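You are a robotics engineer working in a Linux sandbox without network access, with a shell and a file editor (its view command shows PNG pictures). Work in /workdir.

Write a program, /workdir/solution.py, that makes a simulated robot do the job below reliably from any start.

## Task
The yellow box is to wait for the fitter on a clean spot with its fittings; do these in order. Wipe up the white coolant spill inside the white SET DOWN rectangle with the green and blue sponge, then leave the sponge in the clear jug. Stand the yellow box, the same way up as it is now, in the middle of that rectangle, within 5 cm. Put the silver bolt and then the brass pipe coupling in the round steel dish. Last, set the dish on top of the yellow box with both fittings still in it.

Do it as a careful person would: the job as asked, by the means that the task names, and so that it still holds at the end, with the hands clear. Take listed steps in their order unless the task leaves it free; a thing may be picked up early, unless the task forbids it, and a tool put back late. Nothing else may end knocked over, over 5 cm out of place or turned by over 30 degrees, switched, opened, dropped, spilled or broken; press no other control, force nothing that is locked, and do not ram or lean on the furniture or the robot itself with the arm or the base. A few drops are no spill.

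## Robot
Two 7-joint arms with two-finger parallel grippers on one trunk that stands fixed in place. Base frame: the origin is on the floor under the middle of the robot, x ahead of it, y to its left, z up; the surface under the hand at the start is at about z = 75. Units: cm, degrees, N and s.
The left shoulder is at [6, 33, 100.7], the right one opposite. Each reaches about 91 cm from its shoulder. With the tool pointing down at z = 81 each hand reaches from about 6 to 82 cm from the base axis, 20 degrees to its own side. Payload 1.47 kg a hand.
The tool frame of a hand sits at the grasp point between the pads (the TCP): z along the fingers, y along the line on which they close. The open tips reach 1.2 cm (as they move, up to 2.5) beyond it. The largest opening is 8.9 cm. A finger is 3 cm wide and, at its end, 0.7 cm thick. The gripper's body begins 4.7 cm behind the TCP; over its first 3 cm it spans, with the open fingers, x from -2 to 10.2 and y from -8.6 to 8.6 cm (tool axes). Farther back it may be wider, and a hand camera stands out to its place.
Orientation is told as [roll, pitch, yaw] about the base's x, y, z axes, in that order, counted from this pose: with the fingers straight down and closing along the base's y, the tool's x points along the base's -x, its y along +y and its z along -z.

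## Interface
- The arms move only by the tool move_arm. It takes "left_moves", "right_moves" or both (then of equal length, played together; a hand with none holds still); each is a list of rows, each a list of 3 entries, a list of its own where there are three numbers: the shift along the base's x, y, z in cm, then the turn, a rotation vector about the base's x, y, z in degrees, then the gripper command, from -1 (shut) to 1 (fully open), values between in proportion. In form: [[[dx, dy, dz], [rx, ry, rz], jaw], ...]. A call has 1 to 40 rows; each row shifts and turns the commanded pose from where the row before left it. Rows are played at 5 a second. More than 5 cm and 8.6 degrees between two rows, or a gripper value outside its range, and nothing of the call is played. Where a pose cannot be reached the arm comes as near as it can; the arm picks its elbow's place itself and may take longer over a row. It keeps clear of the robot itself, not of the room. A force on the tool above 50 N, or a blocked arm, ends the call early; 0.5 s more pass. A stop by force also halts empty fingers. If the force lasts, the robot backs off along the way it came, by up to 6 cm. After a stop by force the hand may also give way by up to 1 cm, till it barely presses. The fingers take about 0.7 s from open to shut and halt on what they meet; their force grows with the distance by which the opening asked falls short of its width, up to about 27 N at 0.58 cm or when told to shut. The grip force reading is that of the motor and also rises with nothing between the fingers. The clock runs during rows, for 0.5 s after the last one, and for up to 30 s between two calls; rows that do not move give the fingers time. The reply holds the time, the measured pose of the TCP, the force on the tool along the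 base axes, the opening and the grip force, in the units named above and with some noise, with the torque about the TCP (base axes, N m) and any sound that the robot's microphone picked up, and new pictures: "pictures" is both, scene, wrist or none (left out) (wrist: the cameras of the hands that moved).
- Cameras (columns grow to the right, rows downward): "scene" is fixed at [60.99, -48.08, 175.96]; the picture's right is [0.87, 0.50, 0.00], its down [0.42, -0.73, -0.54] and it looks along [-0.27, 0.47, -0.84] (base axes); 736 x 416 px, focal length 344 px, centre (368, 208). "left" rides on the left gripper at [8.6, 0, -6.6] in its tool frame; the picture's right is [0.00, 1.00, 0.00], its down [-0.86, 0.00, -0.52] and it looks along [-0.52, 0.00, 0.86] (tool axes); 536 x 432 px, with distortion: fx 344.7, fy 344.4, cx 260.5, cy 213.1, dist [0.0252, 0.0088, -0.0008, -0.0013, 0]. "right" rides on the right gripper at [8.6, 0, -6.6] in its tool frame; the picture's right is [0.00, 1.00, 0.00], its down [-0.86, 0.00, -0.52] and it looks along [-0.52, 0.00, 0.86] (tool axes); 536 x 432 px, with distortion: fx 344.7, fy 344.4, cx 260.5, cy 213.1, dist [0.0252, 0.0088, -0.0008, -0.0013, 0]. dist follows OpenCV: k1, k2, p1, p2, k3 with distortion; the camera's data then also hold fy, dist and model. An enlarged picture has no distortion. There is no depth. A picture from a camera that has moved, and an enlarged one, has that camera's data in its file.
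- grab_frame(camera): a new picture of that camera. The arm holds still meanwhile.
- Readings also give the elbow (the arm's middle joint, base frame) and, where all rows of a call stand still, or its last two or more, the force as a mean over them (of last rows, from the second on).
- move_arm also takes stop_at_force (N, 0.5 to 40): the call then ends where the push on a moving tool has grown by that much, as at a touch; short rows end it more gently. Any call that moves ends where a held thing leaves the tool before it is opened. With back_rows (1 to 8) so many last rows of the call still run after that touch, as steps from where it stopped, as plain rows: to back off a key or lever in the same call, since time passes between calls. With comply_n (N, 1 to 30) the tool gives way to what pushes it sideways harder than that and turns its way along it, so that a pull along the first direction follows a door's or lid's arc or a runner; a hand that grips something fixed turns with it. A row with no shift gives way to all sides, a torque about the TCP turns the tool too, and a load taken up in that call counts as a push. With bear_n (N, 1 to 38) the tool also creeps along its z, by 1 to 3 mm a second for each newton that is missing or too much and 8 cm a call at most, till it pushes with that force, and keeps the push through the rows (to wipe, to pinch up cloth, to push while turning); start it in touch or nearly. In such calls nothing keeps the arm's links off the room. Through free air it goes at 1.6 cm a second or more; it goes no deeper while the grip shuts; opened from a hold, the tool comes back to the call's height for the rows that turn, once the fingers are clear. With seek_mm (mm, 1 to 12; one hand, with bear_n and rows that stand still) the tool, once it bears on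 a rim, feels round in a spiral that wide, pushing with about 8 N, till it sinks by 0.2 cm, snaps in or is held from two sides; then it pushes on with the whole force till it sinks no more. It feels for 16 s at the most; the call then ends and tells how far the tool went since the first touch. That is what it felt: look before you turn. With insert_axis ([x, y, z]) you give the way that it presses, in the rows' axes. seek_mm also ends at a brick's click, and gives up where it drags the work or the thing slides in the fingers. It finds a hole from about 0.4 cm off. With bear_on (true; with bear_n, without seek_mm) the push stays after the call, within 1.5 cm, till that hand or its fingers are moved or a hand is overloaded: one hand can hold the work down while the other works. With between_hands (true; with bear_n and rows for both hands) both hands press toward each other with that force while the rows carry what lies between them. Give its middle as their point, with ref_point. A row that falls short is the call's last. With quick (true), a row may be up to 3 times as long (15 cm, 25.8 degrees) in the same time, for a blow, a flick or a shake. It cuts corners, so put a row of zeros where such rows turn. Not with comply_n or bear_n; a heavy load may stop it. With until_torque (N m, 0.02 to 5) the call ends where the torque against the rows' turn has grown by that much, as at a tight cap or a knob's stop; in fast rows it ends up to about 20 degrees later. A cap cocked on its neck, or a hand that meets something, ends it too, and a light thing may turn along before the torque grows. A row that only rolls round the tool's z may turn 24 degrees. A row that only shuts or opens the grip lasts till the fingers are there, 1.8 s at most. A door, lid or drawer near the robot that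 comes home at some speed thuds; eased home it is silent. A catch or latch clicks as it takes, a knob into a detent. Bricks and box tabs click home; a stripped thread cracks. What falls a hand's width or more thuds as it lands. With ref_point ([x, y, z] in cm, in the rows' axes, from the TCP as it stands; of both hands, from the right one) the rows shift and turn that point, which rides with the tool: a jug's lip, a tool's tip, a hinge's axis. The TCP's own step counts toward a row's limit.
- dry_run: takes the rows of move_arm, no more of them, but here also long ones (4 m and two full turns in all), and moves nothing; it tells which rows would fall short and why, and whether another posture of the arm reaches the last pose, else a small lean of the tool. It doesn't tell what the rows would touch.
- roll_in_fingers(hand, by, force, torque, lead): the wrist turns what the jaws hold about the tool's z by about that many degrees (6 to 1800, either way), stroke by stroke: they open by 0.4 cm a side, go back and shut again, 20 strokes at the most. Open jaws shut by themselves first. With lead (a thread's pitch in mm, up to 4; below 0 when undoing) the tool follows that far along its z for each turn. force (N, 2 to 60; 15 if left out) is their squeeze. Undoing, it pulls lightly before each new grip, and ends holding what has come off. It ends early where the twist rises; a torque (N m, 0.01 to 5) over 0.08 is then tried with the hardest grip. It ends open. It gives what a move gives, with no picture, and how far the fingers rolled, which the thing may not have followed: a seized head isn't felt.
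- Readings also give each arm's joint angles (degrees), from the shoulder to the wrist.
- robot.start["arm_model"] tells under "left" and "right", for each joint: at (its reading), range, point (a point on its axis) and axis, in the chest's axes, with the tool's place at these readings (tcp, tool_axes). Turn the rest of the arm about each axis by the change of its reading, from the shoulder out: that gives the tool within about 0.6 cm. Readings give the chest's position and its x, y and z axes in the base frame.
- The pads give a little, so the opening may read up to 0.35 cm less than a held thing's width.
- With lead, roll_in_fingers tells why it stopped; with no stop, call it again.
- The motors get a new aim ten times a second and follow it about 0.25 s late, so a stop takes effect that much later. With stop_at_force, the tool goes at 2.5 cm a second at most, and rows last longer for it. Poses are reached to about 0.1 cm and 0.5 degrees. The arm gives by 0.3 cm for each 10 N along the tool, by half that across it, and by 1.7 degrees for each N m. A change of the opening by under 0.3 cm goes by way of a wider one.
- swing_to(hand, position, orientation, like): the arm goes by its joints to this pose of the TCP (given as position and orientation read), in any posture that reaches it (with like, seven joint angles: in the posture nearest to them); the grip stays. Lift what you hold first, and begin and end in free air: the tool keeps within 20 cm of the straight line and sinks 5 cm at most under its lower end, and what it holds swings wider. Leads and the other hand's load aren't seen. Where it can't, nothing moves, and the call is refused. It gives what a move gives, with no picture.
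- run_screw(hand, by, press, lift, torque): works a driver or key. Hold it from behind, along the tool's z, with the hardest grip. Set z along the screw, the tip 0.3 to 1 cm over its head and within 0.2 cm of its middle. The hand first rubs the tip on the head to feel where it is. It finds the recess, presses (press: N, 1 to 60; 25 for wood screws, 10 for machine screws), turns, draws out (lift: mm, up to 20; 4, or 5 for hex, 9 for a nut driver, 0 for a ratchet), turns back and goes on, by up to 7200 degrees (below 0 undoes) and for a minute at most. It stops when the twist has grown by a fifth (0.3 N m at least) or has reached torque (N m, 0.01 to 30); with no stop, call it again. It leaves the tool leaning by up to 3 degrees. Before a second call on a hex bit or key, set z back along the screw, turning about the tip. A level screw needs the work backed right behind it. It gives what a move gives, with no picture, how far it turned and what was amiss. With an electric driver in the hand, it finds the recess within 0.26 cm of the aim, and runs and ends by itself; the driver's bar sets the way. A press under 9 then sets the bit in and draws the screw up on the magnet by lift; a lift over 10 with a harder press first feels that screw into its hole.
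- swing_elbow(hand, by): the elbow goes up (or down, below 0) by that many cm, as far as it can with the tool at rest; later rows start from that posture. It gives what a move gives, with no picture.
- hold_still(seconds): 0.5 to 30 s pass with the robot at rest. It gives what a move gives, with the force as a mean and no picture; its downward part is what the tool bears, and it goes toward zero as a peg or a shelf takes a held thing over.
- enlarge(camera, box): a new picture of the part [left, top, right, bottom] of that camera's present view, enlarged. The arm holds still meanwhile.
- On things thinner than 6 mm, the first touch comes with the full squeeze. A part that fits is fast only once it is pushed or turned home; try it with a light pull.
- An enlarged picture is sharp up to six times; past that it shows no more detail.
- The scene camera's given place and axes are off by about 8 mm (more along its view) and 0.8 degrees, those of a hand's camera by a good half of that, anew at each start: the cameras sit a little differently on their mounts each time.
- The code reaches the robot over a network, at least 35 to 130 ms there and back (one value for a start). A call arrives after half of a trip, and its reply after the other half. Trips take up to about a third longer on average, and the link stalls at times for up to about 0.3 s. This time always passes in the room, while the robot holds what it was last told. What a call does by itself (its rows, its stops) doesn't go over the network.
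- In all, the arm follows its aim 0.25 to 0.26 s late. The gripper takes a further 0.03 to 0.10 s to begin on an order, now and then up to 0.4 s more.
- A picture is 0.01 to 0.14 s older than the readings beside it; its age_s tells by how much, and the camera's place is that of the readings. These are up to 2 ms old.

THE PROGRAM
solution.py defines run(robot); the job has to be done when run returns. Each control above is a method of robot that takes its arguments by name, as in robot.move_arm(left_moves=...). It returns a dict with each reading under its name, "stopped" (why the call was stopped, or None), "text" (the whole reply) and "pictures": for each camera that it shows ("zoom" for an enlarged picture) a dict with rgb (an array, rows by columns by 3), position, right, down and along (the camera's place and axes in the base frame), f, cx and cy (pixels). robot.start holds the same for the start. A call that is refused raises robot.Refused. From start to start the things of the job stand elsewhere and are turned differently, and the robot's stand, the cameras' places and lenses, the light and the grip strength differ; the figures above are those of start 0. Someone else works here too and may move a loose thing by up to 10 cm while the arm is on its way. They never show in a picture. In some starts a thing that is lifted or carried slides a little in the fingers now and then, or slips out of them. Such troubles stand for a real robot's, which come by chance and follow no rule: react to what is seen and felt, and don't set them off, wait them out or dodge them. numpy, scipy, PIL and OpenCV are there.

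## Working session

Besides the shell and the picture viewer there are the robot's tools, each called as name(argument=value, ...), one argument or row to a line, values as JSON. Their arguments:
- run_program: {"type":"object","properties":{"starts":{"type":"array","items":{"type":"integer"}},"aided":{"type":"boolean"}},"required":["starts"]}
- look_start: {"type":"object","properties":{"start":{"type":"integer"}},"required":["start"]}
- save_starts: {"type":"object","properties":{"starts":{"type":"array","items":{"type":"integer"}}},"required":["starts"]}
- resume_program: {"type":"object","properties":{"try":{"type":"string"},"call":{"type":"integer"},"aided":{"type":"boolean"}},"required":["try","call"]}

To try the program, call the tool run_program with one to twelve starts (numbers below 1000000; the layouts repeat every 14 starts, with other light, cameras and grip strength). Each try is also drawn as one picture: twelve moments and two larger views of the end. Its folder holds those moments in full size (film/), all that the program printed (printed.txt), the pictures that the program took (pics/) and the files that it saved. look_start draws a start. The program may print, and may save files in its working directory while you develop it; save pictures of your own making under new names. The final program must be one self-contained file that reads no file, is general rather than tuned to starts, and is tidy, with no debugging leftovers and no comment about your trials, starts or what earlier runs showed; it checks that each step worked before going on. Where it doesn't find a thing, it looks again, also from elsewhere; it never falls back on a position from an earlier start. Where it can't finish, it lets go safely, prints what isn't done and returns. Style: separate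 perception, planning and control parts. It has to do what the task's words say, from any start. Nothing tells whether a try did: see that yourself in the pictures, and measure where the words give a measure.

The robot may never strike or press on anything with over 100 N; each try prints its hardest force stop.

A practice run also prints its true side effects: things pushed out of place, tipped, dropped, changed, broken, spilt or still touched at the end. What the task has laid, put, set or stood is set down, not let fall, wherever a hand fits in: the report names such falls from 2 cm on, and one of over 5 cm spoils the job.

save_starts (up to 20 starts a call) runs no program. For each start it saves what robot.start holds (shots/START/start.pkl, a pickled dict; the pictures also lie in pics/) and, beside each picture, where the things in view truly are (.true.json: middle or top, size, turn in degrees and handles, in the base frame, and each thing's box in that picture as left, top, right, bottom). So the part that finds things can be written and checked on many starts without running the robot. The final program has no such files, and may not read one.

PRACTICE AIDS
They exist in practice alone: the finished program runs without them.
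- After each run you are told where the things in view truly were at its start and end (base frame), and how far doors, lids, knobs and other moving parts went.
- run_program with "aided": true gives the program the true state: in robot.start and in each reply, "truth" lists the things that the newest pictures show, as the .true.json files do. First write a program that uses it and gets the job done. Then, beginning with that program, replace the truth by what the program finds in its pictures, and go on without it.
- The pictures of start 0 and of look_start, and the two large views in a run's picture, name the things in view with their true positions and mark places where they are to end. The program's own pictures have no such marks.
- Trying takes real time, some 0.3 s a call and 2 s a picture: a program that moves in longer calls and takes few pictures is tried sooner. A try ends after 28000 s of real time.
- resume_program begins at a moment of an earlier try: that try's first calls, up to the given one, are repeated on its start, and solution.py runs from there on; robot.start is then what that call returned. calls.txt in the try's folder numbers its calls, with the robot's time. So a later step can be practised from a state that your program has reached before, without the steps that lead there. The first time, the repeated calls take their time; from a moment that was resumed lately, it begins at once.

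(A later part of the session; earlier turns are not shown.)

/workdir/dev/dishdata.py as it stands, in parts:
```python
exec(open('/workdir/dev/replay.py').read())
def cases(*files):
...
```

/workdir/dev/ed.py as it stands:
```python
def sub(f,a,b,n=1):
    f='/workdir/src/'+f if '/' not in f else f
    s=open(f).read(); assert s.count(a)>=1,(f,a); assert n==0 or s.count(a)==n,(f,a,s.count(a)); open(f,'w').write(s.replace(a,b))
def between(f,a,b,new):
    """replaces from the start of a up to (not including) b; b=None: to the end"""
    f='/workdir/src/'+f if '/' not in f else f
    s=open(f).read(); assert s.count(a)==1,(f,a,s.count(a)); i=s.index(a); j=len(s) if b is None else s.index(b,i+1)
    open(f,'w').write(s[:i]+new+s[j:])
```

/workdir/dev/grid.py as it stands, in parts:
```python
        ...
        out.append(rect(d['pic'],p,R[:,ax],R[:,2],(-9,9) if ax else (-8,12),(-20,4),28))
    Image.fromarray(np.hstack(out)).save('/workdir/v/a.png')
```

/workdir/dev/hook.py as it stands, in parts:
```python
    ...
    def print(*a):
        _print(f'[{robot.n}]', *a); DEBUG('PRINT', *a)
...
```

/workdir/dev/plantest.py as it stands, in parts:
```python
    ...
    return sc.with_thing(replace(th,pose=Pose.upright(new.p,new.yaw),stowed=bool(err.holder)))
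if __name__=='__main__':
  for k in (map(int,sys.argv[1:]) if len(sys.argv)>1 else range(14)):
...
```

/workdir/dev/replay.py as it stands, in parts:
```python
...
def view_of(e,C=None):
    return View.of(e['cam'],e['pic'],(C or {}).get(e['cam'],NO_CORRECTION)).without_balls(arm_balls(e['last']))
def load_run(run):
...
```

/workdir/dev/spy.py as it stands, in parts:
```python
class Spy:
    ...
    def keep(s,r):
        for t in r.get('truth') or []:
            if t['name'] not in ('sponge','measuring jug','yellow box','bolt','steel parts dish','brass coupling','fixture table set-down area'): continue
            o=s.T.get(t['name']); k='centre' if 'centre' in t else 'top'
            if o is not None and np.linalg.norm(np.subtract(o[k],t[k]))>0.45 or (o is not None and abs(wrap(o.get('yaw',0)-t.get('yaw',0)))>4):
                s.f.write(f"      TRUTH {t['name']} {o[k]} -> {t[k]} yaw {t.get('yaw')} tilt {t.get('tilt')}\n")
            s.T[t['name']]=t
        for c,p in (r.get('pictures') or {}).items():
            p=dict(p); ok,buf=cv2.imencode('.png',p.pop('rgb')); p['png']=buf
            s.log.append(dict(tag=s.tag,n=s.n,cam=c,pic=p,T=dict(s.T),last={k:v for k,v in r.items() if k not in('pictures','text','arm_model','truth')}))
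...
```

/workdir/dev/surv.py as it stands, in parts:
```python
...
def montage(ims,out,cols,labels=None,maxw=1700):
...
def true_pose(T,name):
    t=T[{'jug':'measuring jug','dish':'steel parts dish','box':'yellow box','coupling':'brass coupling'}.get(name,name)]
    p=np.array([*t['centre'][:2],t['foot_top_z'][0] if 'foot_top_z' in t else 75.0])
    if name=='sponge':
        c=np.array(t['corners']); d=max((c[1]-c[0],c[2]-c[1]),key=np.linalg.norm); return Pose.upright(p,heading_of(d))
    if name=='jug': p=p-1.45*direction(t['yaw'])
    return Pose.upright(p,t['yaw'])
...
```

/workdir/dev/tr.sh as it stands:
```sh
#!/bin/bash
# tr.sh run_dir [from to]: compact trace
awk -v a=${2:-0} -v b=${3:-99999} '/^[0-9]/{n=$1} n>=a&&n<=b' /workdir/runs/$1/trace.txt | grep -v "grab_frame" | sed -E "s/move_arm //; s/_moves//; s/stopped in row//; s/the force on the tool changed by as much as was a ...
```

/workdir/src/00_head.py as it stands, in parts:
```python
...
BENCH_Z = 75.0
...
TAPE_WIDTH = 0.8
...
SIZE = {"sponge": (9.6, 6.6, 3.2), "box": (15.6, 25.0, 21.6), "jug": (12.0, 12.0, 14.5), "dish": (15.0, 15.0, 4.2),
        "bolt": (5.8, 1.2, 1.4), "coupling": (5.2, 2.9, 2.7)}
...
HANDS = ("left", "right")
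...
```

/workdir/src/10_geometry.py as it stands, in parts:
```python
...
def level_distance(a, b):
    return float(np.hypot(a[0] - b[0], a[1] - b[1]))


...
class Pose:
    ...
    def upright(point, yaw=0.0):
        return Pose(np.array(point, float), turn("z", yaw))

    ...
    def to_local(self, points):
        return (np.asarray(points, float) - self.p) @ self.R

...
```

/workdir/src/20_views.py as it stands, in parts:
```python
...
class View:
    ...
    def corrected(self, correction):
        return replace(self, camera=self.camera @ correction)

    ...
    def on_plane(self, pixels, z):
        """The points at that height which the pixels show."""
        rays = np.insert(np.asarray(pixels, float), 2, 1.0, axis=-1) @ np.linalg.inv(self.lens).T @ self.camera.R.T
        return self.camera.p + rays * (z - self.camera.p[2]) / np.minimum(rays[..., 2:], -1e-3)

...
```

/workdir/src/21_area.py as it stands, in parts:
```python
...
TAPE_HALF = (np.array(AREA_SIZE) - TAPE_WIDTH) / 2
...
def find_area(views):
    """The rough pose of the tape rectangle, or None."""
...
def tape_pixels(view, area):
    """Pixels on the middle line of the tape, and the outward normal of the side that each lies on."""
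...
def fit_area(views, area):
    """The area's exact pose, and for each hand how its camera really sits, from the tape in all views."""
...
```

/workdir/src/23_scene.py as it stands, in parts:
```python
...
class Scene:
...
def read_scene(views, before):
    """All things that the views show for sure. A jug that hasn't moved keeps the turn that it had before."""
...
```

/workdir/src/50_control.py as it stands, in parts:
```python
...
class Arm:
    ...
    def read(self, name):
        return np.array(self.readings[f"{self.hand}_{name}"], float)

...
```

View /workdir/runs/013_start33/film.png

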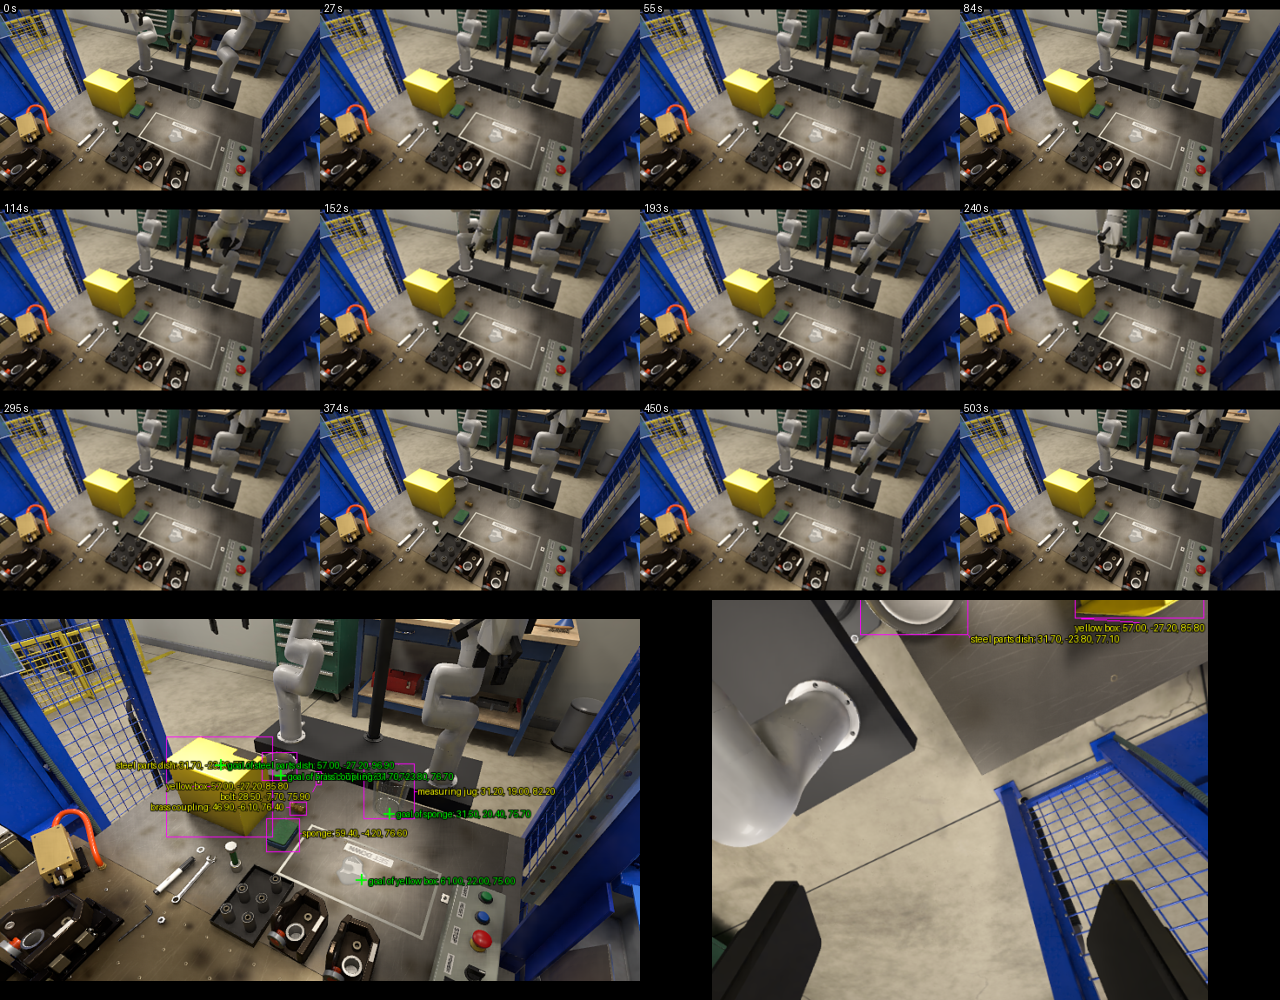

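```bash
cd /workdir && cat src/20_views.py src/21_area.py dev/replay.py dev/load.py
```

```text
# ======================================================================================================
# Perception: pictures and their top-down maps
# ======================================================================================================

NO_CORRECTION = Pose(np.zeros(3), np.eye(3))


@dataclass(frozen=True, eq=False)
class View:
    """An undistorted picture. Its camera's axes are right, down and along; seen is where the robot isn't."""
    hand: str
    rgb: np.ndarray
    lens: np.ndarray
    camera: Pose
    seen: np.ndarray

    @staticmethod
    def of(hand, picture, correction=NO_CORRECTION):
        lens = np.array([[picture["f"], 0.0, picture["cx"]], [0.0, picture.get("fy", picture["f"]), picture["cy"]],
                         [0.0, 0.0, 1.0]])
        size, distortion = picture["rgb"].shape[1::-1], np.array(picture.get("dist", np.zeros(5)))
        source = cv2.initUndistortRectifyMap(lens, distortion, None, lens, size, cv2.CV_32FC2)[0]
        rgb = cv2.remap(picture["rgb"].astype(np.float32), source, None, cv2.INTER_LINEAR, borderMode=cv2.BORDER_REPLICATE)
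        seen = np.all((source > 2) & (source < np.array(size) - 3), axis=2).astype(np.uint8)
        axes = Rotation.from_matrix(np.column_stack([picture[axis] for axis in ("right", "down", "along")]))
        return View(hand, rgb, lens, Pose(np.array(picture["position"], float), axes.as_matrix()) @ correction, seen)

    def corrected(self, correction):
        return replace(self, camera=self.camera @ correction)

    def without(self, bodies):
        """This view, blind to what lies in line with the convex bodies, which are given as points."""
        seen = self.seen.copy()
        for points in bodies:
            depth = self.camera.to_local(points)[:, 2:] - 1.0
            front = depth[:, 0] > 0
            if front.any():
                part = depth[front, None] / (depth[front, None] - depth[~front])
                cut = points[front, None] + part * (points[~front] - points[front, None])
                pixels = self.project(np.vstack([points[front], cut.reshape(-1, 3)]))
                cv2.fillConvexPoly(seen, cv2.convexHull(pixels.astype(np.int32)), 0)
        return replace(self, seen=seen)

    def without_balls(self, balls):
        apart = np.linalg.norm(balls[:, :3] - self.camera.p, axis=1) > balls[:, 3] + 2.0
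        return self.without([ball[:3] + (ball[3] + 0.6) * SPHERE_POINTS for ball in balls[apart]])

    def project(self, points):
        pixels = self.camera.to_local(points) @ self.lens.T
        return pixels[..., :2] / np.maximum(pixels[..., 2:], 0.1)

    def on_plane(self, pixels, z):
        """The points at that height which the pixels show."""
        rays = np.insert(np.asarray(pixels, float), 2, 1.0, axis=-1) @ np.linalg.inv(self.lens).T @ self.camera.R.T
        return self.camera.p + rays * (z - self.camera.p[2]) / np.minimum(rays[..., 2:], -1e-3)

    def sample(self, image, points):
        """The image's values at a 2D array of points, and whether these are seen."""
        pixels = self.project(points).astype(np.float32)
        return (cv2.remap(image, pixels, None, cv2.INTER_LINEAR, borderMode=cv2.BORDER_REPLICATE),
                cv2.remap(self.seen, pixels, None, cv2.INTER_NEAREST) > 0)

    @cached_property
    def light(self):
        """Logarithm of the brightness, so that differences are contrasts."""
        return np.log(self.rgb.mean(axis=2) + 12.0)

    @cached_property
    def tints(self):
        """Logarithms of green over red and of blue over red, both zero on the grey that fills most of the picture."""
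        red, green, blue = np.log(cv2.GaussianBlur(self.rgb, (0, 0), 0.8) + 12.0).transpose(2, 0, 1)
        green, blue = green - red, blue - red
        grey = (self.seen > 0) & (np.abs(green) < 0.2) & (np.abs(blue) < 0.35)
        return tuple(tint - (np.median(tint[grey]) if grey.any() else 0.0) for tint in (green, blue))


@dataclass(frozen=True, eq=False)
class Chart:
    """A level grid round a pose; its columns go along the pose's x, its rows along y."""
    pose: Pose
    size: tuple
    cell: float

    @cached_property
    def local(self):
        xs, ys = (self.cell * np.arange(-n, n + 1) for n in np.ceil(np.array(self.size) / 2 / self.cell))
        return np.dstack([*np.meshgrid(xs, ys), np.zeros((len(ys), len(xs)))])

    def points(self, height=0.0):
        return self.pose.raised(height).to_world(self.local)

    def cells(self, length):
        """The odd number of cells that spans the length."""
        return 2 * int(round(length / self.cell / 2)) + 1

    def stencil(self, radius):
        """The x and y of a square of cells that reaches as far as the radius."""
        steps = self.cell * np.arange(-np.ceil(radius / self.cell), np.ceil(radius / self.cell) + 1)
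        return np.meshgrid(steps, steps)

    def peak(self, scores):
        """The place of the highest score, to a part of a cell."""
        row, column = np.unravel_index(np.argmax(scores), scores.shape)
        shift = np.zeros(3)
        for axis, line in enumerate((scores[row, max(column - 1, 0):column + 2], scores[max(row - 1, 0):row + 2, column])):
            if len(line) == 3:
                shift[axis] = (line[2] - line[0]) / (2 * (2 * line[1] - line[0] - line[2]) + 1e-9)
        return self.pose.to_world(self.local[row, column] + self.cell * shift)


def correlate(image, kernel):
    return cv2.filter2D(image.astype(np.float32), -1, kernel.astype(np.float32), borderType=cv2.BORDER_CONSTANT)


def mean_under(kernel, values, weights, least=0.5):
    """Weighted mean of the values under the kernel at each cell; it fades where little has any weight."""
    return correlate(values * weights, kernel) / np.maximum(correlate(weights, kernel), least * kernel.sum())


def brighter_than_around(image, cells):
    disc = cv2.getStructuringElement(cv2.MORPH_ELLIPSE, (cells, cells))
    return cv2.morphologyEx(image, cv2.MORPH_TOPHAT, disc)


# ======================================================================================================
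# Perception: the SET DOWN area, the cameras' true places and the spill
# ======================================================================================================

TAPE_HALF = (np.array(AREA_SIZE) - TAPE_WIDTH) / 2
TRACE_OF_SPILL = 1.0    # square cm


def find_area(views):
    """The rough pose of the tape rectangle, or None."""
    chart = Chart(Pose.upright((55.0, 0.0, BENCH_Z)), (110.0, 150.0), 0.4)
    lines = []
    for view in views:
        light, seen = view.sample(view.light, chart.points())
        lines.append(np.clip(brighter_than_around(light, chart.cells(2.5)) / 0.3, 0.0, 1.0) * seen)
    lines = np.max(lines, axis=0)
    x, y = chart.stencil(np.hypot(*TAPE_HALF) + 3.0)
    found = []
    for yaw in np.arange(-30.0, 31.0, 2.5):
        (c, s, _) = direction(yaw)
        off = np.abs(np.maximum(np.abs(c * x + s * y) - TAPE_HALF[0], np.abs(c * y - s * x) - TAPE_HALF[1]))
        on, beside = off < 0.4, (off > 1.3) & (off < 2.5)
        scores = correlate(lines, on / on.sum() - beside / beside.sum())
        found.append((scores.max(), Pose.upright(chart.peak(scores), yaw)))
    score, area = max(found, key=lambda pair: pair[0])
    return area if score > 0.4 else None


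def tape_pixels(view, area):
    """Pixels on the middle line of the tape, and the outward normal of the side that each lies on."""
    across = np.arange(-2.6, 2.61, 0.05)
    pixels, normals = [], []
    for axis, sign in itertools.product((0, 1), (-1.0, 1.0)):
        normal, tangent = sign * np.eye(3)[axis], np.eye(3)[1 - axis]
        along = np.arange(2.5 - TAPE_HALF[1 - axis], TAPE_HALF[1 - axis] - 2.4, 1.0)
        points = area.to_world(along[:, None, None] * tangent + (TAPE_HALF[axis] + across)[:, None] * normal)
        light, seen = view.sample(view.light, points)
        light = np.exp(light)
        middle, side = round(TAPE_WIDTH / 0.05), round(0.8 * TAPE_WIDTH / 0.05)
        ridge = ndimage.uniform_filter1d(light, middle + 1)
        flanks = np.maximum(np.roll(light, side, axis=1), np.roll(light, -side, axis=1))
        for row in np.flatnonzero(seen.all(axis=1)):
            top = side + np.argmax(ridge[row, side:-side] / flanks[row, side:-side])
            profile = light[row, top - side:top + side + 1]
            if ridge[row, top] > 1.3 * flanks[row, top] and abs(np.log(profile[0] / profile[-1])) < 0.2:
                weights = np.maximum(profile - (profile.max() + 2 * flanks[row, top]) / 3, 0.0)
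                pixels.append(view.project(weights @ points[row, top - side:top + side + 1] / weights.sum()))
                normals.append(normal)
    return np.reshape(pixels, (-1, 2)), np.reshape(normals, (-1, 3))


def fit_area(views, area):
    """The area's exact pose, and for each hand how its camera really sits, from the tape in all views."""
    marks = [tape_pixels(view, area) for view in views]

    def unpack(values):
        corrections = {hand: Pose(part[:3], Rotation.from_rotvec(part[3:], degrees=True).as_matrix())
                       for hand, part in zip(HANDS, values[3:].reshape(2, 6))}
        return Pose.upright((*values[:2], BENCH_Z), values[2]), corrections

    def misfit(values):
        pose, corrections = unpack(values)
        errors = [values[3:] * 0.4]
        for view, (pixels, normals) in zip(views, marks):
            points = pose.to_local(view.corrected(corrections[view.hand]).on_plane(pixels, BENCH_Z))
            errors.append((points * normals).sum(axis=1) - np.abs(normals[:, :2]) @ TAPE_HALF)
        return np.concatenate(errors)

    start = np.concatenate([area.p[:2], [area.yaw], np.zeros(12)])
    return unpack(optimize.least_squares(misfit, start, loss="soft_l1", f_scale=0.2).x)


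def area_markings(area, margin=0.35):
    """The tape's four sides and the label, each as the corners of a flat body."""
    x, y = TAPE_HALF
    spans = [((-x, side * y), (x, side * y)) for side in (-1, 1)] + [((side * x, -y), (side * x, y)) for side in (-1, 1)]
    spans = [(np.subtract(low, TAPE_WIDTH / 2), np.add(high, TAPE_WIDTH / 2)) for low, high in spans] + [LABEL]
    return [area.to_world(corners_between((*np.subtract(low, margin), 0.0), (*np.add(high, margin), 0.0)))
            for low, high in spans]


def find_spill(views, area):
    """Points of the area that are white in all of two or more views which see them; none for a mere trace."""
    chart = Chart(area, tuple(2 * TAPE_HALF), 0.2)
    white, count = np.ones(chart.local.shape[:2], bool), 0
    for view in views:
        light, seen = view.without(area_markings(area, 0.25)).sample(view.light, chart.points())
        if seen.mean() > 0.55:
            light = np.where(seen, light, np.median(light[seen]))
            stands_out = np.minimum(brighter_than_around(light, chart.cells(14.0)), light - np.median(light[seen]))
            white, count = white & ((stands_out > 0.35) | ~seen), count + seen
    white = cv2.morphologyEx((white & (count >= 2)).astype(np.uint8), cv2.MORPH_OPEN, np.ones((3, 3), np.uint8)) > 0
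    DEBUG("known", np.mean(count >= 2), white.sum())
    return chart.points()[white & (white.sum() * chart.cell ** 2 > TRACE_OF_SPILL)]
exec(open('/workdir/dev/surv.py').read())
def arm_balls(last):
    out=[]
    for h in HANDS:
        R=Rotation.from_euler('xyz',last[h+'_orientation'],degrees=True).as_matrix()@FINGERS_DOWN
        out+= [MODELS[h].balls(np.array(last[h+'_joint angles'],float),np.empty((0,4))),place_balls(Pose(np.array(last[h+'_position'],float),R),hand_balls(last[h+'_finger_gap']))]
    return np.vstack(out)
def view_of(e,C=None):
    return View.of(e['cam'],e['pic'],(C or {}).get(e['cam'],NO_CORRECTION)).without_balls(arm_balls(e['last']))
def load_run(run):
    import re,json
    L=load_log(f'/workdir/runs/{run}/log.pkl'); state=dict(L[0]['last']); at={}
    for line in open(f'/workdir/runs/{run}/trace.txt'):
        if line[0].isdigit():
            for m in re.finditer(r' ([lr]) p(\[.*?\]) o(\[.*?\]) F\S+ T\S+ gap(\S+) g\S+ q(\[.*?\])',line):
                h={'l':'left','r':'right'}[m[1]]
                state.update({h+'_position':json.loads(m[2]),h+'_orientation':json.loads(m[3]),h+'_finger_gap':float(m[4]),h+'_joint angles':json.loads(m[5])})
            at[int(line.split()[0])]=dict(state)
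    for e in L:
        if e['n']: e['last']=at[e['n']]
    return L
def surveys(run):
    """yields (n, views, T, area, entries)"""
    L=load_run(run); groups=[]; cur=[]
    for e in L:
        if e['n']==0: continue
        if e['cam']=='scene':
            if len(cur)>=3: groups.append(cur)
            cur=[]
        elif e['cam'] in HANDS and e['last'][e['cam']+'_position'][2]>105.5 and e['last'][e['cam']+'_finger_gap']>8.5: cur.append(e)
    C=None
    for g in groups:
        if C is None:
            vs=[view_of(e) for e in g[:4]]; area,C=fit_area(vs,find_area(vs))
        yield g[0]['n'],[view_of(e,C) for e in g],g[-1]['T'],area,g,C
def truth_in_dish(T,name):
    t=T[{'coupling':'brass coupling'}.get(name,name)]['centre']; d=T['steel parts dish']['centre']
    return level_distance(t,d)<7 and abs(t[2]-d[2])<2.5
import glob,sys,pickle,time
import numpy as np
np.set_printoptions(precision=2,suppress=True,linewidth=170)
for _f in sorted(glob.glob('/workdir/src/*.py')): exec(compile(open(_f).read(),_f,'exec'),globals())
def load_start(s): return pickle.load(open(f'/workdir/shots/{s}/start.pkl','rb'))
```

```bash
cd /workdir && cat > dev/calib.py <<'EOF'
exec(open('/workdir/dev/replay.py').read())
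def first(run):
    L=load_run(run); es=[e for e in L if e['n'] and e['cam'] in HANDS]
    return L,es[:4]
def report(run):
    L,es=first(run); vs=[view_of(e) for e in es]; rough=find_area(vs); area,C=fit_area(vs,rough)
    T=[e for e in L if e['cam']=='scene'][1]['T']; true=T['fixture table set-down area']['top']
    marks=[tape_pixels(v,rough) for v in vs]
    res=[]
    for v,(px,n) in zip(vs,marks):
        pts=area.to_local(v.corrected(C[v.hand]).on_plane(px,BENCH_Z)); r=(pts*n).sum(1)-np.abs(n[:,:2])@TAPE_HALF
        res.append(f"{len(px)}/{int((np.abs(r)>0.25).sum())}")
    print(run,'rough',(rough.p-true)[:2],rough.yaw,'fit',(area.p-true)[:2],round(area.yaw,2),res,[(C[h].p,Rotation.from_matrix(C[h].R).as_rotvec(degrees=True)) for h in HANDS].__repr__().replace('array','').replace(' ',''))
    return vs,marks,area,C,T
if __name__=='__main__' and len(sys.argv)>1:
    for r in sys.argv[1:]: report(r)
EOF
python3 dev/calib.py 013_start33 013_start31 013_start32 013_start34 013_start35
python3 - <<'EOF'
import sys; sys.argv=sys.argv[:1]
exec(open('/workdir/dev/calib.py').read())
vs,marks,area,C,T=report('013_start33')
ims=[]
for v,(px,n) in zip(vs,marks):
    im=np.ascontiguousarray(np.clip(v.rgb,0,255).astype(np.uint8))
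    for p in px: cv2.circle(im,tuple(np.rint(p).astype(int)),1,(255,0,0),-1)
    ims.append(im)
montage(ims,'/workdir/v/a.png',2)
EOF
```

```text
013_start33 rough [ 1.05 -0.42] 0.0 fit [ 1.24 -1.07] -1.69 ['38/7', '65/0', '30/0', '27/2'] [(([0.8,-0.7,-0.48]),([-0.37,-0.13,0.98])),(([0.02,-1.34,1.81]),([-0.55,-0.16,2.46]))]
013_start31 rough [-0.52 -0.25] 0.0 fit [-0.08  0.01] 0.17 ['85/0', '96/2', '33/0', '27/0'] [(([0.22,-0.25,-0.04]),([0.43,-0.6,-0.2])),(([-0.07,0.26,0.27]),([-0.02,-0.4,0.47]))]
013_start32 rough [ 0.05 -0.12] 0.0 fit [-0.04 -0.06] 0.15 ['89/2', '105/2', '23/0', '27/0'] [(([0.5,0.15,-0.5]),([-0.46,-0.44,-0.2])),(([0.12,0.11,0.3]),([-0.2,-0.04,0.15]))]
013_start34 rough [ 0.39 -0.32] 0.0 fit [ 0.04 -0.16] -0.1 ['78/1', '86/4', '21/0', '21/1'] [(([0.01,0.06,0.63]),([-0.38,-0.41,-0.22])),(([0.16,0.19,-0.08]),([-0.27,0.25,0.41]))]
013_start35 rough [-0.46  0.37] 0.0 fit [ 0.09 -0.03] -0.05 ['77/1', '101/1', '29/0', '27/0'] [(([0.43,-0.28,0.34]),([0.68,-0.04,0.44])),(([0.58,-0.39,0.41]),([0.26,0.16,-0.22]))]
013_start33 rough [ 1.05 -0.42] 0.0 fit [ 1.24 -1.07] -1.69 ['38/7', '65/0', '30/0', '27/2'] [(([0.8,-0.7,-0.48]),([-0.37,-0.13,0.98])),(([0.02,-1.34,1.81]),([-0.55,-0.16,2.46]))]
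```

View /workdir/v/a.png

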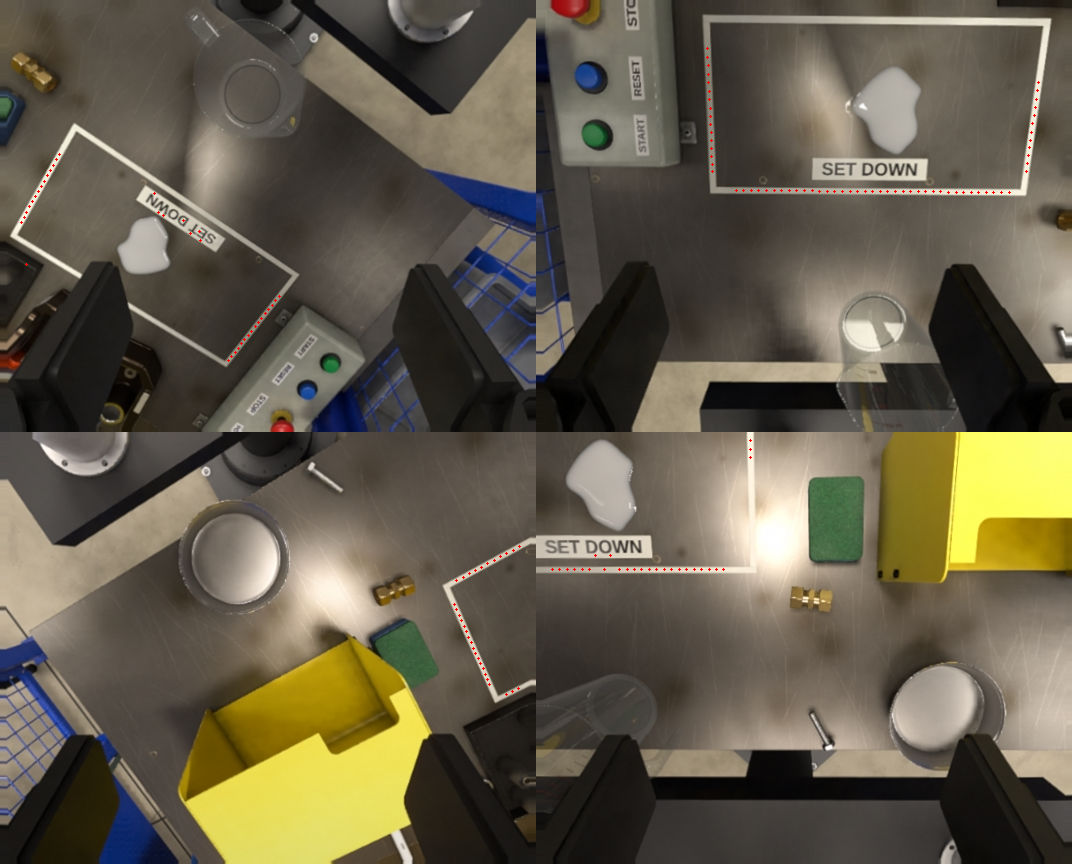

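```bash
cd /workdir && cp src/21_area.py dev/21_area_old.py && python3 - <<'EOF'
exec(open('/workdir/dev/ed.py').read())
f='21_area.py'
sub(f,'''def tape_pixels(view, area):
    """Pixels on the middle line of the tape, and the outward normal of the side that each lies on."""
    across = np.arange(-2.6, 2.61, 0.05)
''','''def tape_pixels(view, area, reach):
    """Pixels on the tape's middle line within reach of where it should be, and the outward normal of each one's side."""
    across = np.arange(-reach - TAPE_WIDTH, reach + TAPE_WIDTH, 0.05)
''')
between(f,'def fit_area','def area_markings','''def fit_area(views, area):
    """The area's exact pose, and for each hand how its camera really sits, from the tape in all views."""
    def unpack(values):
        corrections = {hand: Pose(part[:3], Rotation.from_rotvec(part[3:], degrees=True).as_matrix())
                       for hand, part in zip(HANDS, values[3:].reshape(2, 6))}
        return Pose.upright((*values[:2], BENCH_Z), values[2]), corrections

    def misfit(values, marks, scale):
        pose, corrections = unpack(values)
        errors = [values[3:] * 0.4]
        for view, (pixels, normals) in zip(views, marks):
            points = pose.to_local(view.corrected(corrections[view.hand]).on_plane(pixels, BENCH_Z))
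            off = (points * normals).sum(axis=1) - np.abs(normals[:, :2]) @ TAPE_HALF
            errors.append(scale * np.arcsinh(off / scale))      # stray marks count for little
        return np.concatenate(errors)

    values = np.concatenate([area.p[:2], [area.yaw], np.zeros(12)])
    for reach, scale in ((3.5, 0.3), (1.5, 0.15), (0.6, 0.1)):
        pose, corrections = unpack(values)
        marks = [tape_pixels(view.corrected(corrections[view.hand]), pose, reach) for view in views]
        values = optimize.least_squares(misfit, values, args=(marks, scale)).x
    return unpack(values)


''')
EOF
cat > dev/calib.py <<'EOF'
exec(open('/workdir/dev/replay.py').read())
import os
def first_views_of(run):
    c=f'/workdir/v/first_{run}.pkl'
    if not os.path.exists(c):
        L=load_run(run); es=[e for e in L if e['n'] and e['cam'] in HANDS][:4]
        T=dict(); 
        for e in L:
            if e['n']<25: T.update(e['T'])
            if e['cam']=='scene' and e['n']: break
        for e in es: e['pic']['png']=cv2.imencode('.png',e['pic']['rgb'])[1]
        pickle.dump(([dict(e,pic={k:v for k,v in e['pic'].items() if k!='rgb'}) for e in es],T),open(c,'wb'))
    es,T=pickle.load(open(c,'rb'))
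    for e in es: e['pic']['rgb']=cv2.imdecode(e['pic'].pop('png'),1)
    return [view_of(e) for e in es],T
OLD={}; OLD.update(globals()); exec(open('/workdir/dev/21_area_old.py').read(),OLD)
def size(C): return ' '.join(f"{np.linalg.norm(C[h].p):.1f}/{np.degrees(Rotation.from_matrix(C[h].R).magnitude()):.1f}" for h in HANDS)
def report(run):
    vs,T=first_views_of(run); rough=find_area(vs); true=np.array(T['fixture table set-down area']['top']); o=f"{run:12s} rough {np.linalg.norm((rough.p-true)[:2]):.1f}"
    for fit in (OLD['fit_area'],fit_area):
        area,C=fit(vs,rough); cv=[v.corrected(C[v.hand]) for v in vs]
        sc=read_scene(cv,Scene(area,{}))
        errs=[level_distance(sc.things[n].pose.p,true_pose(T,n).p) if n in sc.things else 9 for n in SIZE]
        n=[len(tape_pixels(v,area,0.6)[0]) for v in cv]
        o+=f" | area {level_distance(area.p,true):.2f} C {size(C)} n{sum(n)} err "+' '.join(f'{e:.1f}' for e in errs)
    print(o,flush=True)
if __name__=='__main__' and len(sys.argv)>1:
    for r in sys.argv[1:]: report(r)
EOF
ls runs | grep "^01[123]" > v/list.txt; (python3 dev/calib.py $(sed -n '1~2p' v/list.txt) > v/c1.txt 2>&1 &) ; python3 dev/calib.py $(sed -n '2~2p' v/list.txt) > v/c2.txt 2>&1; sleep 15; sort v/c1.txt v/c2.txt
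```

```text
011_start14  rough 0.6 | area 0.08 C 0.6/0.6 0.4/0.2 n219 err 0.0 0.1 0.1 0.1 0.3 0.1 | area 0.04 C 0.6/0.5 0.3/0.4 n218 err 0.0 0.1 0.1 0.1 0.5 0.0
011_start15  rough 0.4 | area 0.07 C 0.6/0.4 0.5/0.3 n226 err 0.2 0.2 0.0 0.3 0.3 0.0 | area 0.07 C 0.6/0.3 0.5/0.4 n226 err 0.1 0.2 0.0 0.3 0.3 0.0
011_start16  rough 0.5 | area 0.14 C 0.4/0.4 0.5/0.2 n226 err 0.1 0.2 0.1 0.2 0.2 0.1 | area 0.15 C 0.4/0.4 0.3/0.3 n227 err 0.1 0.3 0.1 0.3 0.2 0.1
011_start17  rough 0.1 | area 0.08 C 0.7/0.5 0.4/0.4 n243 err 0.0 0.1 0.1 0.1 0.1 0.2 | area 0.08 C 0.7/0.5 0.4/0.4 n242 err 0.0 0.1 0.0 0.1 0.1 0.2
011_start18  rough 0.2 | area 0.09 C 0.8/0.3 0.2/0.1 n246 err 0.2 0.2 0.1 0.2 0.3 0.4 | area 0.09 C 0.8/0.3 0.2/0.1 n246 err 0.2 0.2 0.1 0.2 0.3 0.4
011_start19  rough 0.2 | area 0.08 C 0.6/0.2 0.3/0.5 n257 err 0.2 0.2 0.1 0.2 0.2 0.1 | area 0.09 C 0.6/0.2 0.3/0.5 n256 err 0.2 0.2 0.1 0.2 0.2 0.1
011_start20  rough 0.1 | area 0.18 C 0.5/0.4 0.2/0.7 n219 err 0.1 0.3 0.2 0.1 0.2 0.2 | area 0.17 C 0.5/0.4 0.2/0.6 n219 err 0.1 0.3 0.2 0.1 0.2 0.2
011_start21  rough 0.0 | area 0.12 C 0.5/0.2 0.7/0.7 n244 err 0.2 0.1 0.2 0.1 0.3 0.0 | area 0.14 C 0.5/0.2 0.5/0.7 n244 err 0.2 0.1 0.3 0.1 0.3 0.1
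012_start20  rough 0.2 | area 0.19 C 0.5/0.5 0.2/0.8 n220 err 0.2 0.4 0.2 0.1 0.1 0.2 | area 0.18 C 0.6/0.5 0.2/0.7 n220 err 0.2 0.4 0.2 0.1 0.1 0.2
012_start22  rough 0.0 | area 0.13 C 0.3/0.3 0.4/0.5 n241 err 0.1 0.2 0.0 0.0 0.2 0.1 | area 0.12 C 0.3/0.3 0.4/0.4 n241 err 0.1 0.2 0.0 0.0 0.2 0.1
012_start23  rough 0.4 | area 0.11 C 0.9/0.3 0.3/0.3 n238 err 0.1 0.2 0.1 0.1 0.2 0.2 | area 0.12 C 0.9/0.3 0.2/0.3 n236 err 0.1 0.2 0.1 0.1 0.1 0.2
012_start24  rough 0.2 | area 0.08 C 0.8/0.4 0.4/0.3 n254 err 0.2 0.1 0.1 0.1 0.3 0.1 | area 0.08 C 0.7/0.3 0.4/0.3 n255 err 0.2 0.1 0.1 0.1 0.3 0.1
012_start25  rough 0.1 | area 0.05 C 0.4/0.5 0.3/0.3 n231 err 0.0 0.1 0.1 0.5 0.1 0.0 | area 0.04 C 0.4/0.4 0.2/0.3 n232 err 0.1 0.1 0.1 0.5 0.1 0.1
012_start26  rough 0.5 | area 0.17 C 0.6/0.4 0.7/0.2 n256 err 0.2 0.1 0.2 0.1 0.2 0.2 | area 0.17 C 0.6/0.4 0.6/0.2 n256 err 0.2 0.2 0.2 0.1 0.2 0.2
012_start27  rough 0.2 | area 0.15 C 0.5/0.5 0.2/0.4 n254 err 0.2 0.1 0.1 0.3 0.2 0.2 | area 0.14 C 0.5/0.5 0.2/0.4 n254 err 0.2 0.1 0.1 0.3 0.2 0.2
012_start28  rough 0.5 | area 0.07 C 0.8/0.8 0.4/0.4 n216 err 0.0 0.3 0.2 0.1 0.5 0.0 | area 0.06 C 0.8/0.8 0.4/0.4 n216 err 0.0 0.3 0.2 0.1 0.5 0.1
012_start29  rough 0.3 | area 0.11 C 0.4/0.5 0.6/0.5 n231 err 0.2 0.1 0.1 0.0 0.1 0.1 | area 0.11 C 0.3/0.4 0.6/0.5 n231 err 0.2 0.1 0.1 0.0 0.1 0.1
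012_start30  rough 0.3 | area 0.12 C 0.7/0.3 0.6/0.8 n233 err 0.0 0.1 0.1 0.1 0.4 0.2 | area 0.12 C 0.7/0.3 0.7/0.7 n233 err 0.0 0.1 0.1 0.1 0.4 0.2
013_start29  rough 0.3 | area 0.12 C 0.4/0.4 0.7/0.5 n232 err 0.2 0.1 0.1 0.1 0.1 0.1 | area 0.12 C 0.4/0.4 0.6/0.5 n232 err 0.2 0.1 0.1 0.1 0.1 0.1
013_start31  rough 0.6 | area 0.08 C 0.3/0.8 0.4/0.6 n247 err 0.1 0.3 0.1 0.2 0.2 0.2 | area 0.08 C 0.4/0.7 0.4/0.6 n247 err 0.1 0.3 0.1 0.2 0.2 0.2
013_start32  rough 0.1 | area 0.07 C 0.7/0.7 0.3/0.3 n245 err 0.1 0.2 0.1 0.4 0.1 0.2 | area 0.07 C 0.7/0.6 0.3/0.2 n245 err 0.1 0.2 0.1 0.3 0.1 0.2
013_start33  rough 1.1 | area 1.64 C 1.2/1.1 2.3/2.5 n196 err 0.7 0.9 9.0 0.7 1.2 0.3 | area 0.10 C 0.7/0.9 0.8/0.3 n257 err 0.1 0.2 0.2 0.2 0.3 0.0
013_start34  rough 0.5 | area 0.17 C 0.6/0.6 0.3/0.5 n221 err 0.2 0.1 0.2 0.2 0.3 0.2 | area 0.17 C 0.6/0.6 0.3/0.5 n222 err 0.2 0.1 0.2 0.2 0.3 0.2
013_start35  rough 0.6 | area 0.09 C 0.6/0.8 0.8/0.4 n245 err 0.1 0.2 0.1 0.1 0.1 0.1 | area 0.10 C 0.6/0.8 0.7/0.4 n246 err 0.1 0.2 0.1 0.1 0.1 0.1
013_start36  rough 0.0 | area 0.07 C 0.4/0.4 1.2/0.5 n239 err 0.1 0.2 0.1 0.2 0.2 0.1 | area 0.04 C 0.4/0.3 0.9/0.6 n239 err 0.1 0.3 0.0 0.3 0.2 0.2
013_start37  rough 0.5 | area 0.10 C 0.7/0.3 0.6/0.3 n234 err 0.0 0.1 0.2 0.2 0.1 0.1 | area 0.10 C 0.7/0.3 0.6/0.3 n235 err 0.0 0.1 0.2 0.2 0.1 0.1
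```

```bash
cd /workdir && cat > dev/calibstress.py <<'EOF'
import sys; runs=sys.argv[1:]; sys.argv=sys.argv[:1]
exec(open('/workdir/dev/calib.py').read())
rng=np.random.default_rng(1)
for run in runs:
    vs,T=first_views_of(run); a0,C0=fit_area(vs,find_area(vs)); good=[v.corrected(C0[v.hand]) for v in vs]; o=run
    px=np.array([[100,100],[400,100],[260,300.]])
    for k in range(8):
        D={h:Pose(rng.normal(0,0.55,3),Rotation.from_rotvec(rng.normal(0,0.55,3),degrees=True).as_matrix()) for h in HANDS}
        bad=[v.corrected(D[v.hand]) for v in good]; rough=find_area(bad)
        if rough is None: o+=' none'; continue
        a,C=fit_area(bad,rough)
        before=max(np.linalg.norm(b.on_plane(px,75)-g.on_plane(px,75),axis=1).max() for b,g in zip(bad,good))
        e=max(np.linalg.norm(b.corrected(C[b.hand]).on_plane(px,75)-g.on_plane(px,75),axis=1).max() for b,g in zip(bad,good))
        o+=f' {before:.1f}>{e:.1f}'
    print(o,flush=True)
EOF
python3 dev/calibstress.py 013_start33 011_start14 012_start20 012_start28 013_start34 013_start36 011_start16 012_start23
```

```text
013_start33 1.4>0.2 0.7>0.4 2.4>0.1 1.5>0.2 1.3>0.2 1.2>0.1 1.4>0.1 1.4>0.2
011_start14 1.0>0.1 1.1>0.2 3.2>0.2 1.6>0.3 0.8>0.3 1.0>0.3 1.5>0.1 2.0>0.3
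012_start20 2.2>0.2 1.8>0.2 1.0>0.2 1.6>0.5 1.5>0.1 1.3>0.4 2.4>1.0 1.5>0.2
012_start28 1.3>0.1 1.2>0.1 1.9>0.1 1.4>0.2 1.2>0.2 1.7>0.2 2.2>0.4 1.8>0.2
013_start34 0.9>0.2 1.1>0.3 1.5>0.3 1.6>0.1 1.4>0.2 1.5>0.1 1.2>0.2 1.0>0.1
013_start36 1.6>0.2 1.8>0.4 1.7>0.5 2.1>0.6 2.1>0.4 1.5>0.1 1.9>0.2 1.4>0.2
011_start16 1.2>0.3 1.8>0.1 1.5>0.2 1.5>0.3 1.7>0.2 2.1>0.3 1.4>0.1 1.5>0.2
012_start23 1.3>0.3 1.6>0.1 2.8>0.2 0.8>0.2 1.4>0.4 1.0>0.2 1.3>0.1 1.4>0.1
```

```bash
cd /workdir && (W=170 dev/tr.sh 013_start32 86 95; echo; W=170 dev/tr.sh 013_start32 143 149; echo;  W=170 dev/tr.sh 013_start37 164 174; echo; W=170 dev/tr.sh 013_start37 218 229) | grep -v "swing_to" | sed -E 's/ q\[[^]]*\]?//; s/hold_still.* r p/hold r p/'
```

```text
86 t206.4 {'right': 2} r p[59.45,-30.72,97.96] o[-89.9,0.0,80.3] F[-0.6,0.2,-10.5] gap0.18 g21.8
      TRUTH yellow box [62.0, -31.6, 85.8] -> [61.8, -31.4, 87.3] yaw 0.0 tilt 1
87 t207.8 hold r p[59.45,-30.75,97.96] o[-89.9,0.
88 t212.4 {'right': 20} r p[63.56,18.2,97.8] o[-88.6,-0.5,80.3] F[0.1,-1.0,-4.0] gap0.23 g21.8
      TRUTH yellow box [61.8, -31.4, 87.3] -> [67.5, 14.7, 86.9] yaw -3.0 tilt 3
89 t213.8 hold r p[63.62,18.16,97.94] o[-88.7,-0
90 t215.2 hold r p[63.62,18.16,97.94] o[-88.7,-0.
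91 t218.5 {'right': 12, F: 8.0} r p[63.44,18.02,96.48] o[-90.2,0.0,80.1] F[-0.8,2.0,0.1] gap0.18 g22.0 STOP  12: TOUCH
      TRUTH yellow box [67.6, 14.7, 87.0] -> [67.7, 14.3, 85.8] yaw -4.0 tilt 0
92 t220.8 {'right': 4} r p[63.57,17.85,96.28] o[-90.2,0.0,80.1] F[-0.9,0.1,0.4] gap2.99 g0.1
93 t223.0 {'right': 8} r p[54.66,19.6,111.72] o[-90.0,0.1,80.2] F[-0.1,0.4,-0.7] gap2.99 g0.0
94 t225.2 {'right': 5} r p[54.66,19.59,111.81] o[-90.2,0.0,80.1] F[-0.9,0.0,0.6] gap8.88 g0.1
   # PRINT Setback: the box isn't in the hand.

143 t339.6 {'right': 3} r p[34.01,6.98,80.69] o[0.1,-0.1,5.6] F[-0.5,0.4,-1.3] gap3.07 g25.2
      TRUTH brass coupling [34.0, 7.0, 76.4] -> [34.1, 7.0, 79.4] yaw 6.0 tilt 0
144 t340.9 hold r p[33.99,6.98,80.65] o[0.1,-0.1,5
145 t344.2 {'right': 14} r p[39.72,-23.37,83.71] o[0.3,0.2,-48.0] F[-0.3,-0.5,0.7] gap0.0 g20.8 STOP  10: the held thing left the tool; the c
      TRUTH brass coupling [34.0, 7.0, 79.4] -> [37.5, -7.9, 76.3] yaw -24.0 tilt 61
146 t345.8 hold r p[39.71,-23.26,83.68] o[0.3,0.2,
147 t347.7 {'right': 7} r p[39.57,-23.4,106.02] o[0.5,0.1,-47.8] F[0.0,0.1,-0.9] gap0.0 g20.0
148 t350.1 {'right': 6} r p[39.57,-23.4,106.07] o[0.4,0.1,-47.8] F[-0.3,-0.2,0.3] gap8.9 g0.1
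   # PRINT Setback: the right arm stopped:  10: the held thing left the tool; the commanded pose is now the measured one.

   # again coupling 0.9 (array([-0.06,  0.33,  0.  ]), 0)
165 t384.4 {'right': 4} r p[47.05,2.19,87.86] o[0.1,0.0,112.6] F[-0.6,-0.6,0.1] gap5.29 g0.0
166 t385.2 {'right': 1} r p[47.02,2.32,87.76] o[0.1,0.0,112.6] F[-0.4,-0.7,-0.8] gap5.29 g0.0
167 t391.1 {'right': 26, F: 5.0} r p[46.96,2.41,77.66] o[0.1,0.0,112.6] F[-0.4,-0.3,0.2] gap5.29 g0.0
      TRUTH brass coupling [47.0, 2.2, 76.4] -> [41.5, -0.3, 76.4] yaw 113.0 tilt 0
168 t393.1 {'right': 5} r p[46.96,2.41,77.68] o[0.1,0.0,112.6] F[0.0,0.7,0.0] gap0.01 g22.6
169 t394.4 {'right': 3} r p[47.05,2.49,80.71] o[0.1,0.0,112.6] F[0.3,-0.3,-0.1] gap0.01 g22.4
170 t395.8 hold r p[47.06,2.49,80.68] o[0.1,0.0,1
171 t397.2 hold r p[47.06,2.49,80.68] o[0.1,0.0,11
172 t399.5 {'right': 8} r p[46.78,2.3,106.07] o[0.1,0.0,112.6] F[-0.3,0.0,0.2] gap0.01 g22.2
173 t401.9 {'right': 6} r p[46.84,2.23,106.12] o[0.0,0.0,112.6] F[-0.6,-0.1,-0.2] gap8.9 g0.2
   # PRINT Setback: the coupling isn't in the hand.

218 t507.6 {'right': 5} r p[33.2,-49.89,88.23] o[-20.1,0.1,157.2] F[0.1,0.1,-0.1] gap3.02 g0.1
219 t508.5 {'right': 1} r p[33.09,-49.77,88.24] o[-20.1,0.1,157.2] F[0.1,0.1,0.1] gap3.02 g0.0
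220 t514.3 {'right': 26, F: 5.0} r p[34.41,-46.74,78.92] o[-20.1,0.0,157.2] F[-0.3,0.1,0.9] gap3.02 g0.1
221 t516.3 {'right': 4} r p[34.44,-46.68,79.01] o[-20.1,0.0,157.2] F[0.6,2.5,1.8] gap0.46 g26.3
222 t518.3 {'right': 3} r p[34.51,-46.72,81.88] o[-19.6,0.0,157.2] F[-0.5,0.6,-1.3] gap0.46 g26.2
      TRUTH bolt [36.7, -37.1, 77.3] -> [36.9, -36.7, 77.4] yaw 13.0 tilt 8
      TRUTH steel parts dish [37.2, -40.1, 77.1] -> [37.4, -40.0, 77.7] yaw 2.0 tilt 8
      TRUTH brass coupling [36.6, -41.8, 77.8] -> [36.8, -41.3, 78.6] yaw 160.0 tilt 8
223 t519.8 hold r p[34.51,-46.73,81.88] o[-19.6,0
224 t521.2 hold r p[34.51,-46.73,81.88] o[-19.6,0
225 t523.0 {'right': 15, F: 3.5} r p[34.63,-46.82,80.31] o[-20.0,0.2,156.9] F[0.8,-1.1,-0.5] gap0.32 g25.8 STOP  6: TOUCH
      TRUTH steel parts dish [37.4, -40.0, 77.7] -> [37.5, -39.8, 77.1] yaw 2.0 tilt 0
      TRUTH brass coupling [36.8, -41.3, 78.6] -> [37.0, -41.2, 77.8] yaw 160.0 tilt 0
226 t525.4 {'right': 4} r p[34.42,-46.74,80.21] o[-20.0,0.2,156.9] F[0.8,-0.4,0.3] gap2.98 g0.0
227 t527.9 {'right': 9} r p[33.01,-49.87,107.9] o[-19.9,0.2,156.9] F[0.3,0.3,0.0] gap2.98 g0.1
228 t529.9 {'right': 5} r p[33.04,-49.86,107.93] o[-20.0,0.2,156.9] F[0.2,0.0,-0.1] gap8.85 g0.1
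   # PRINT Setback: the dish isn't in the hand.
```

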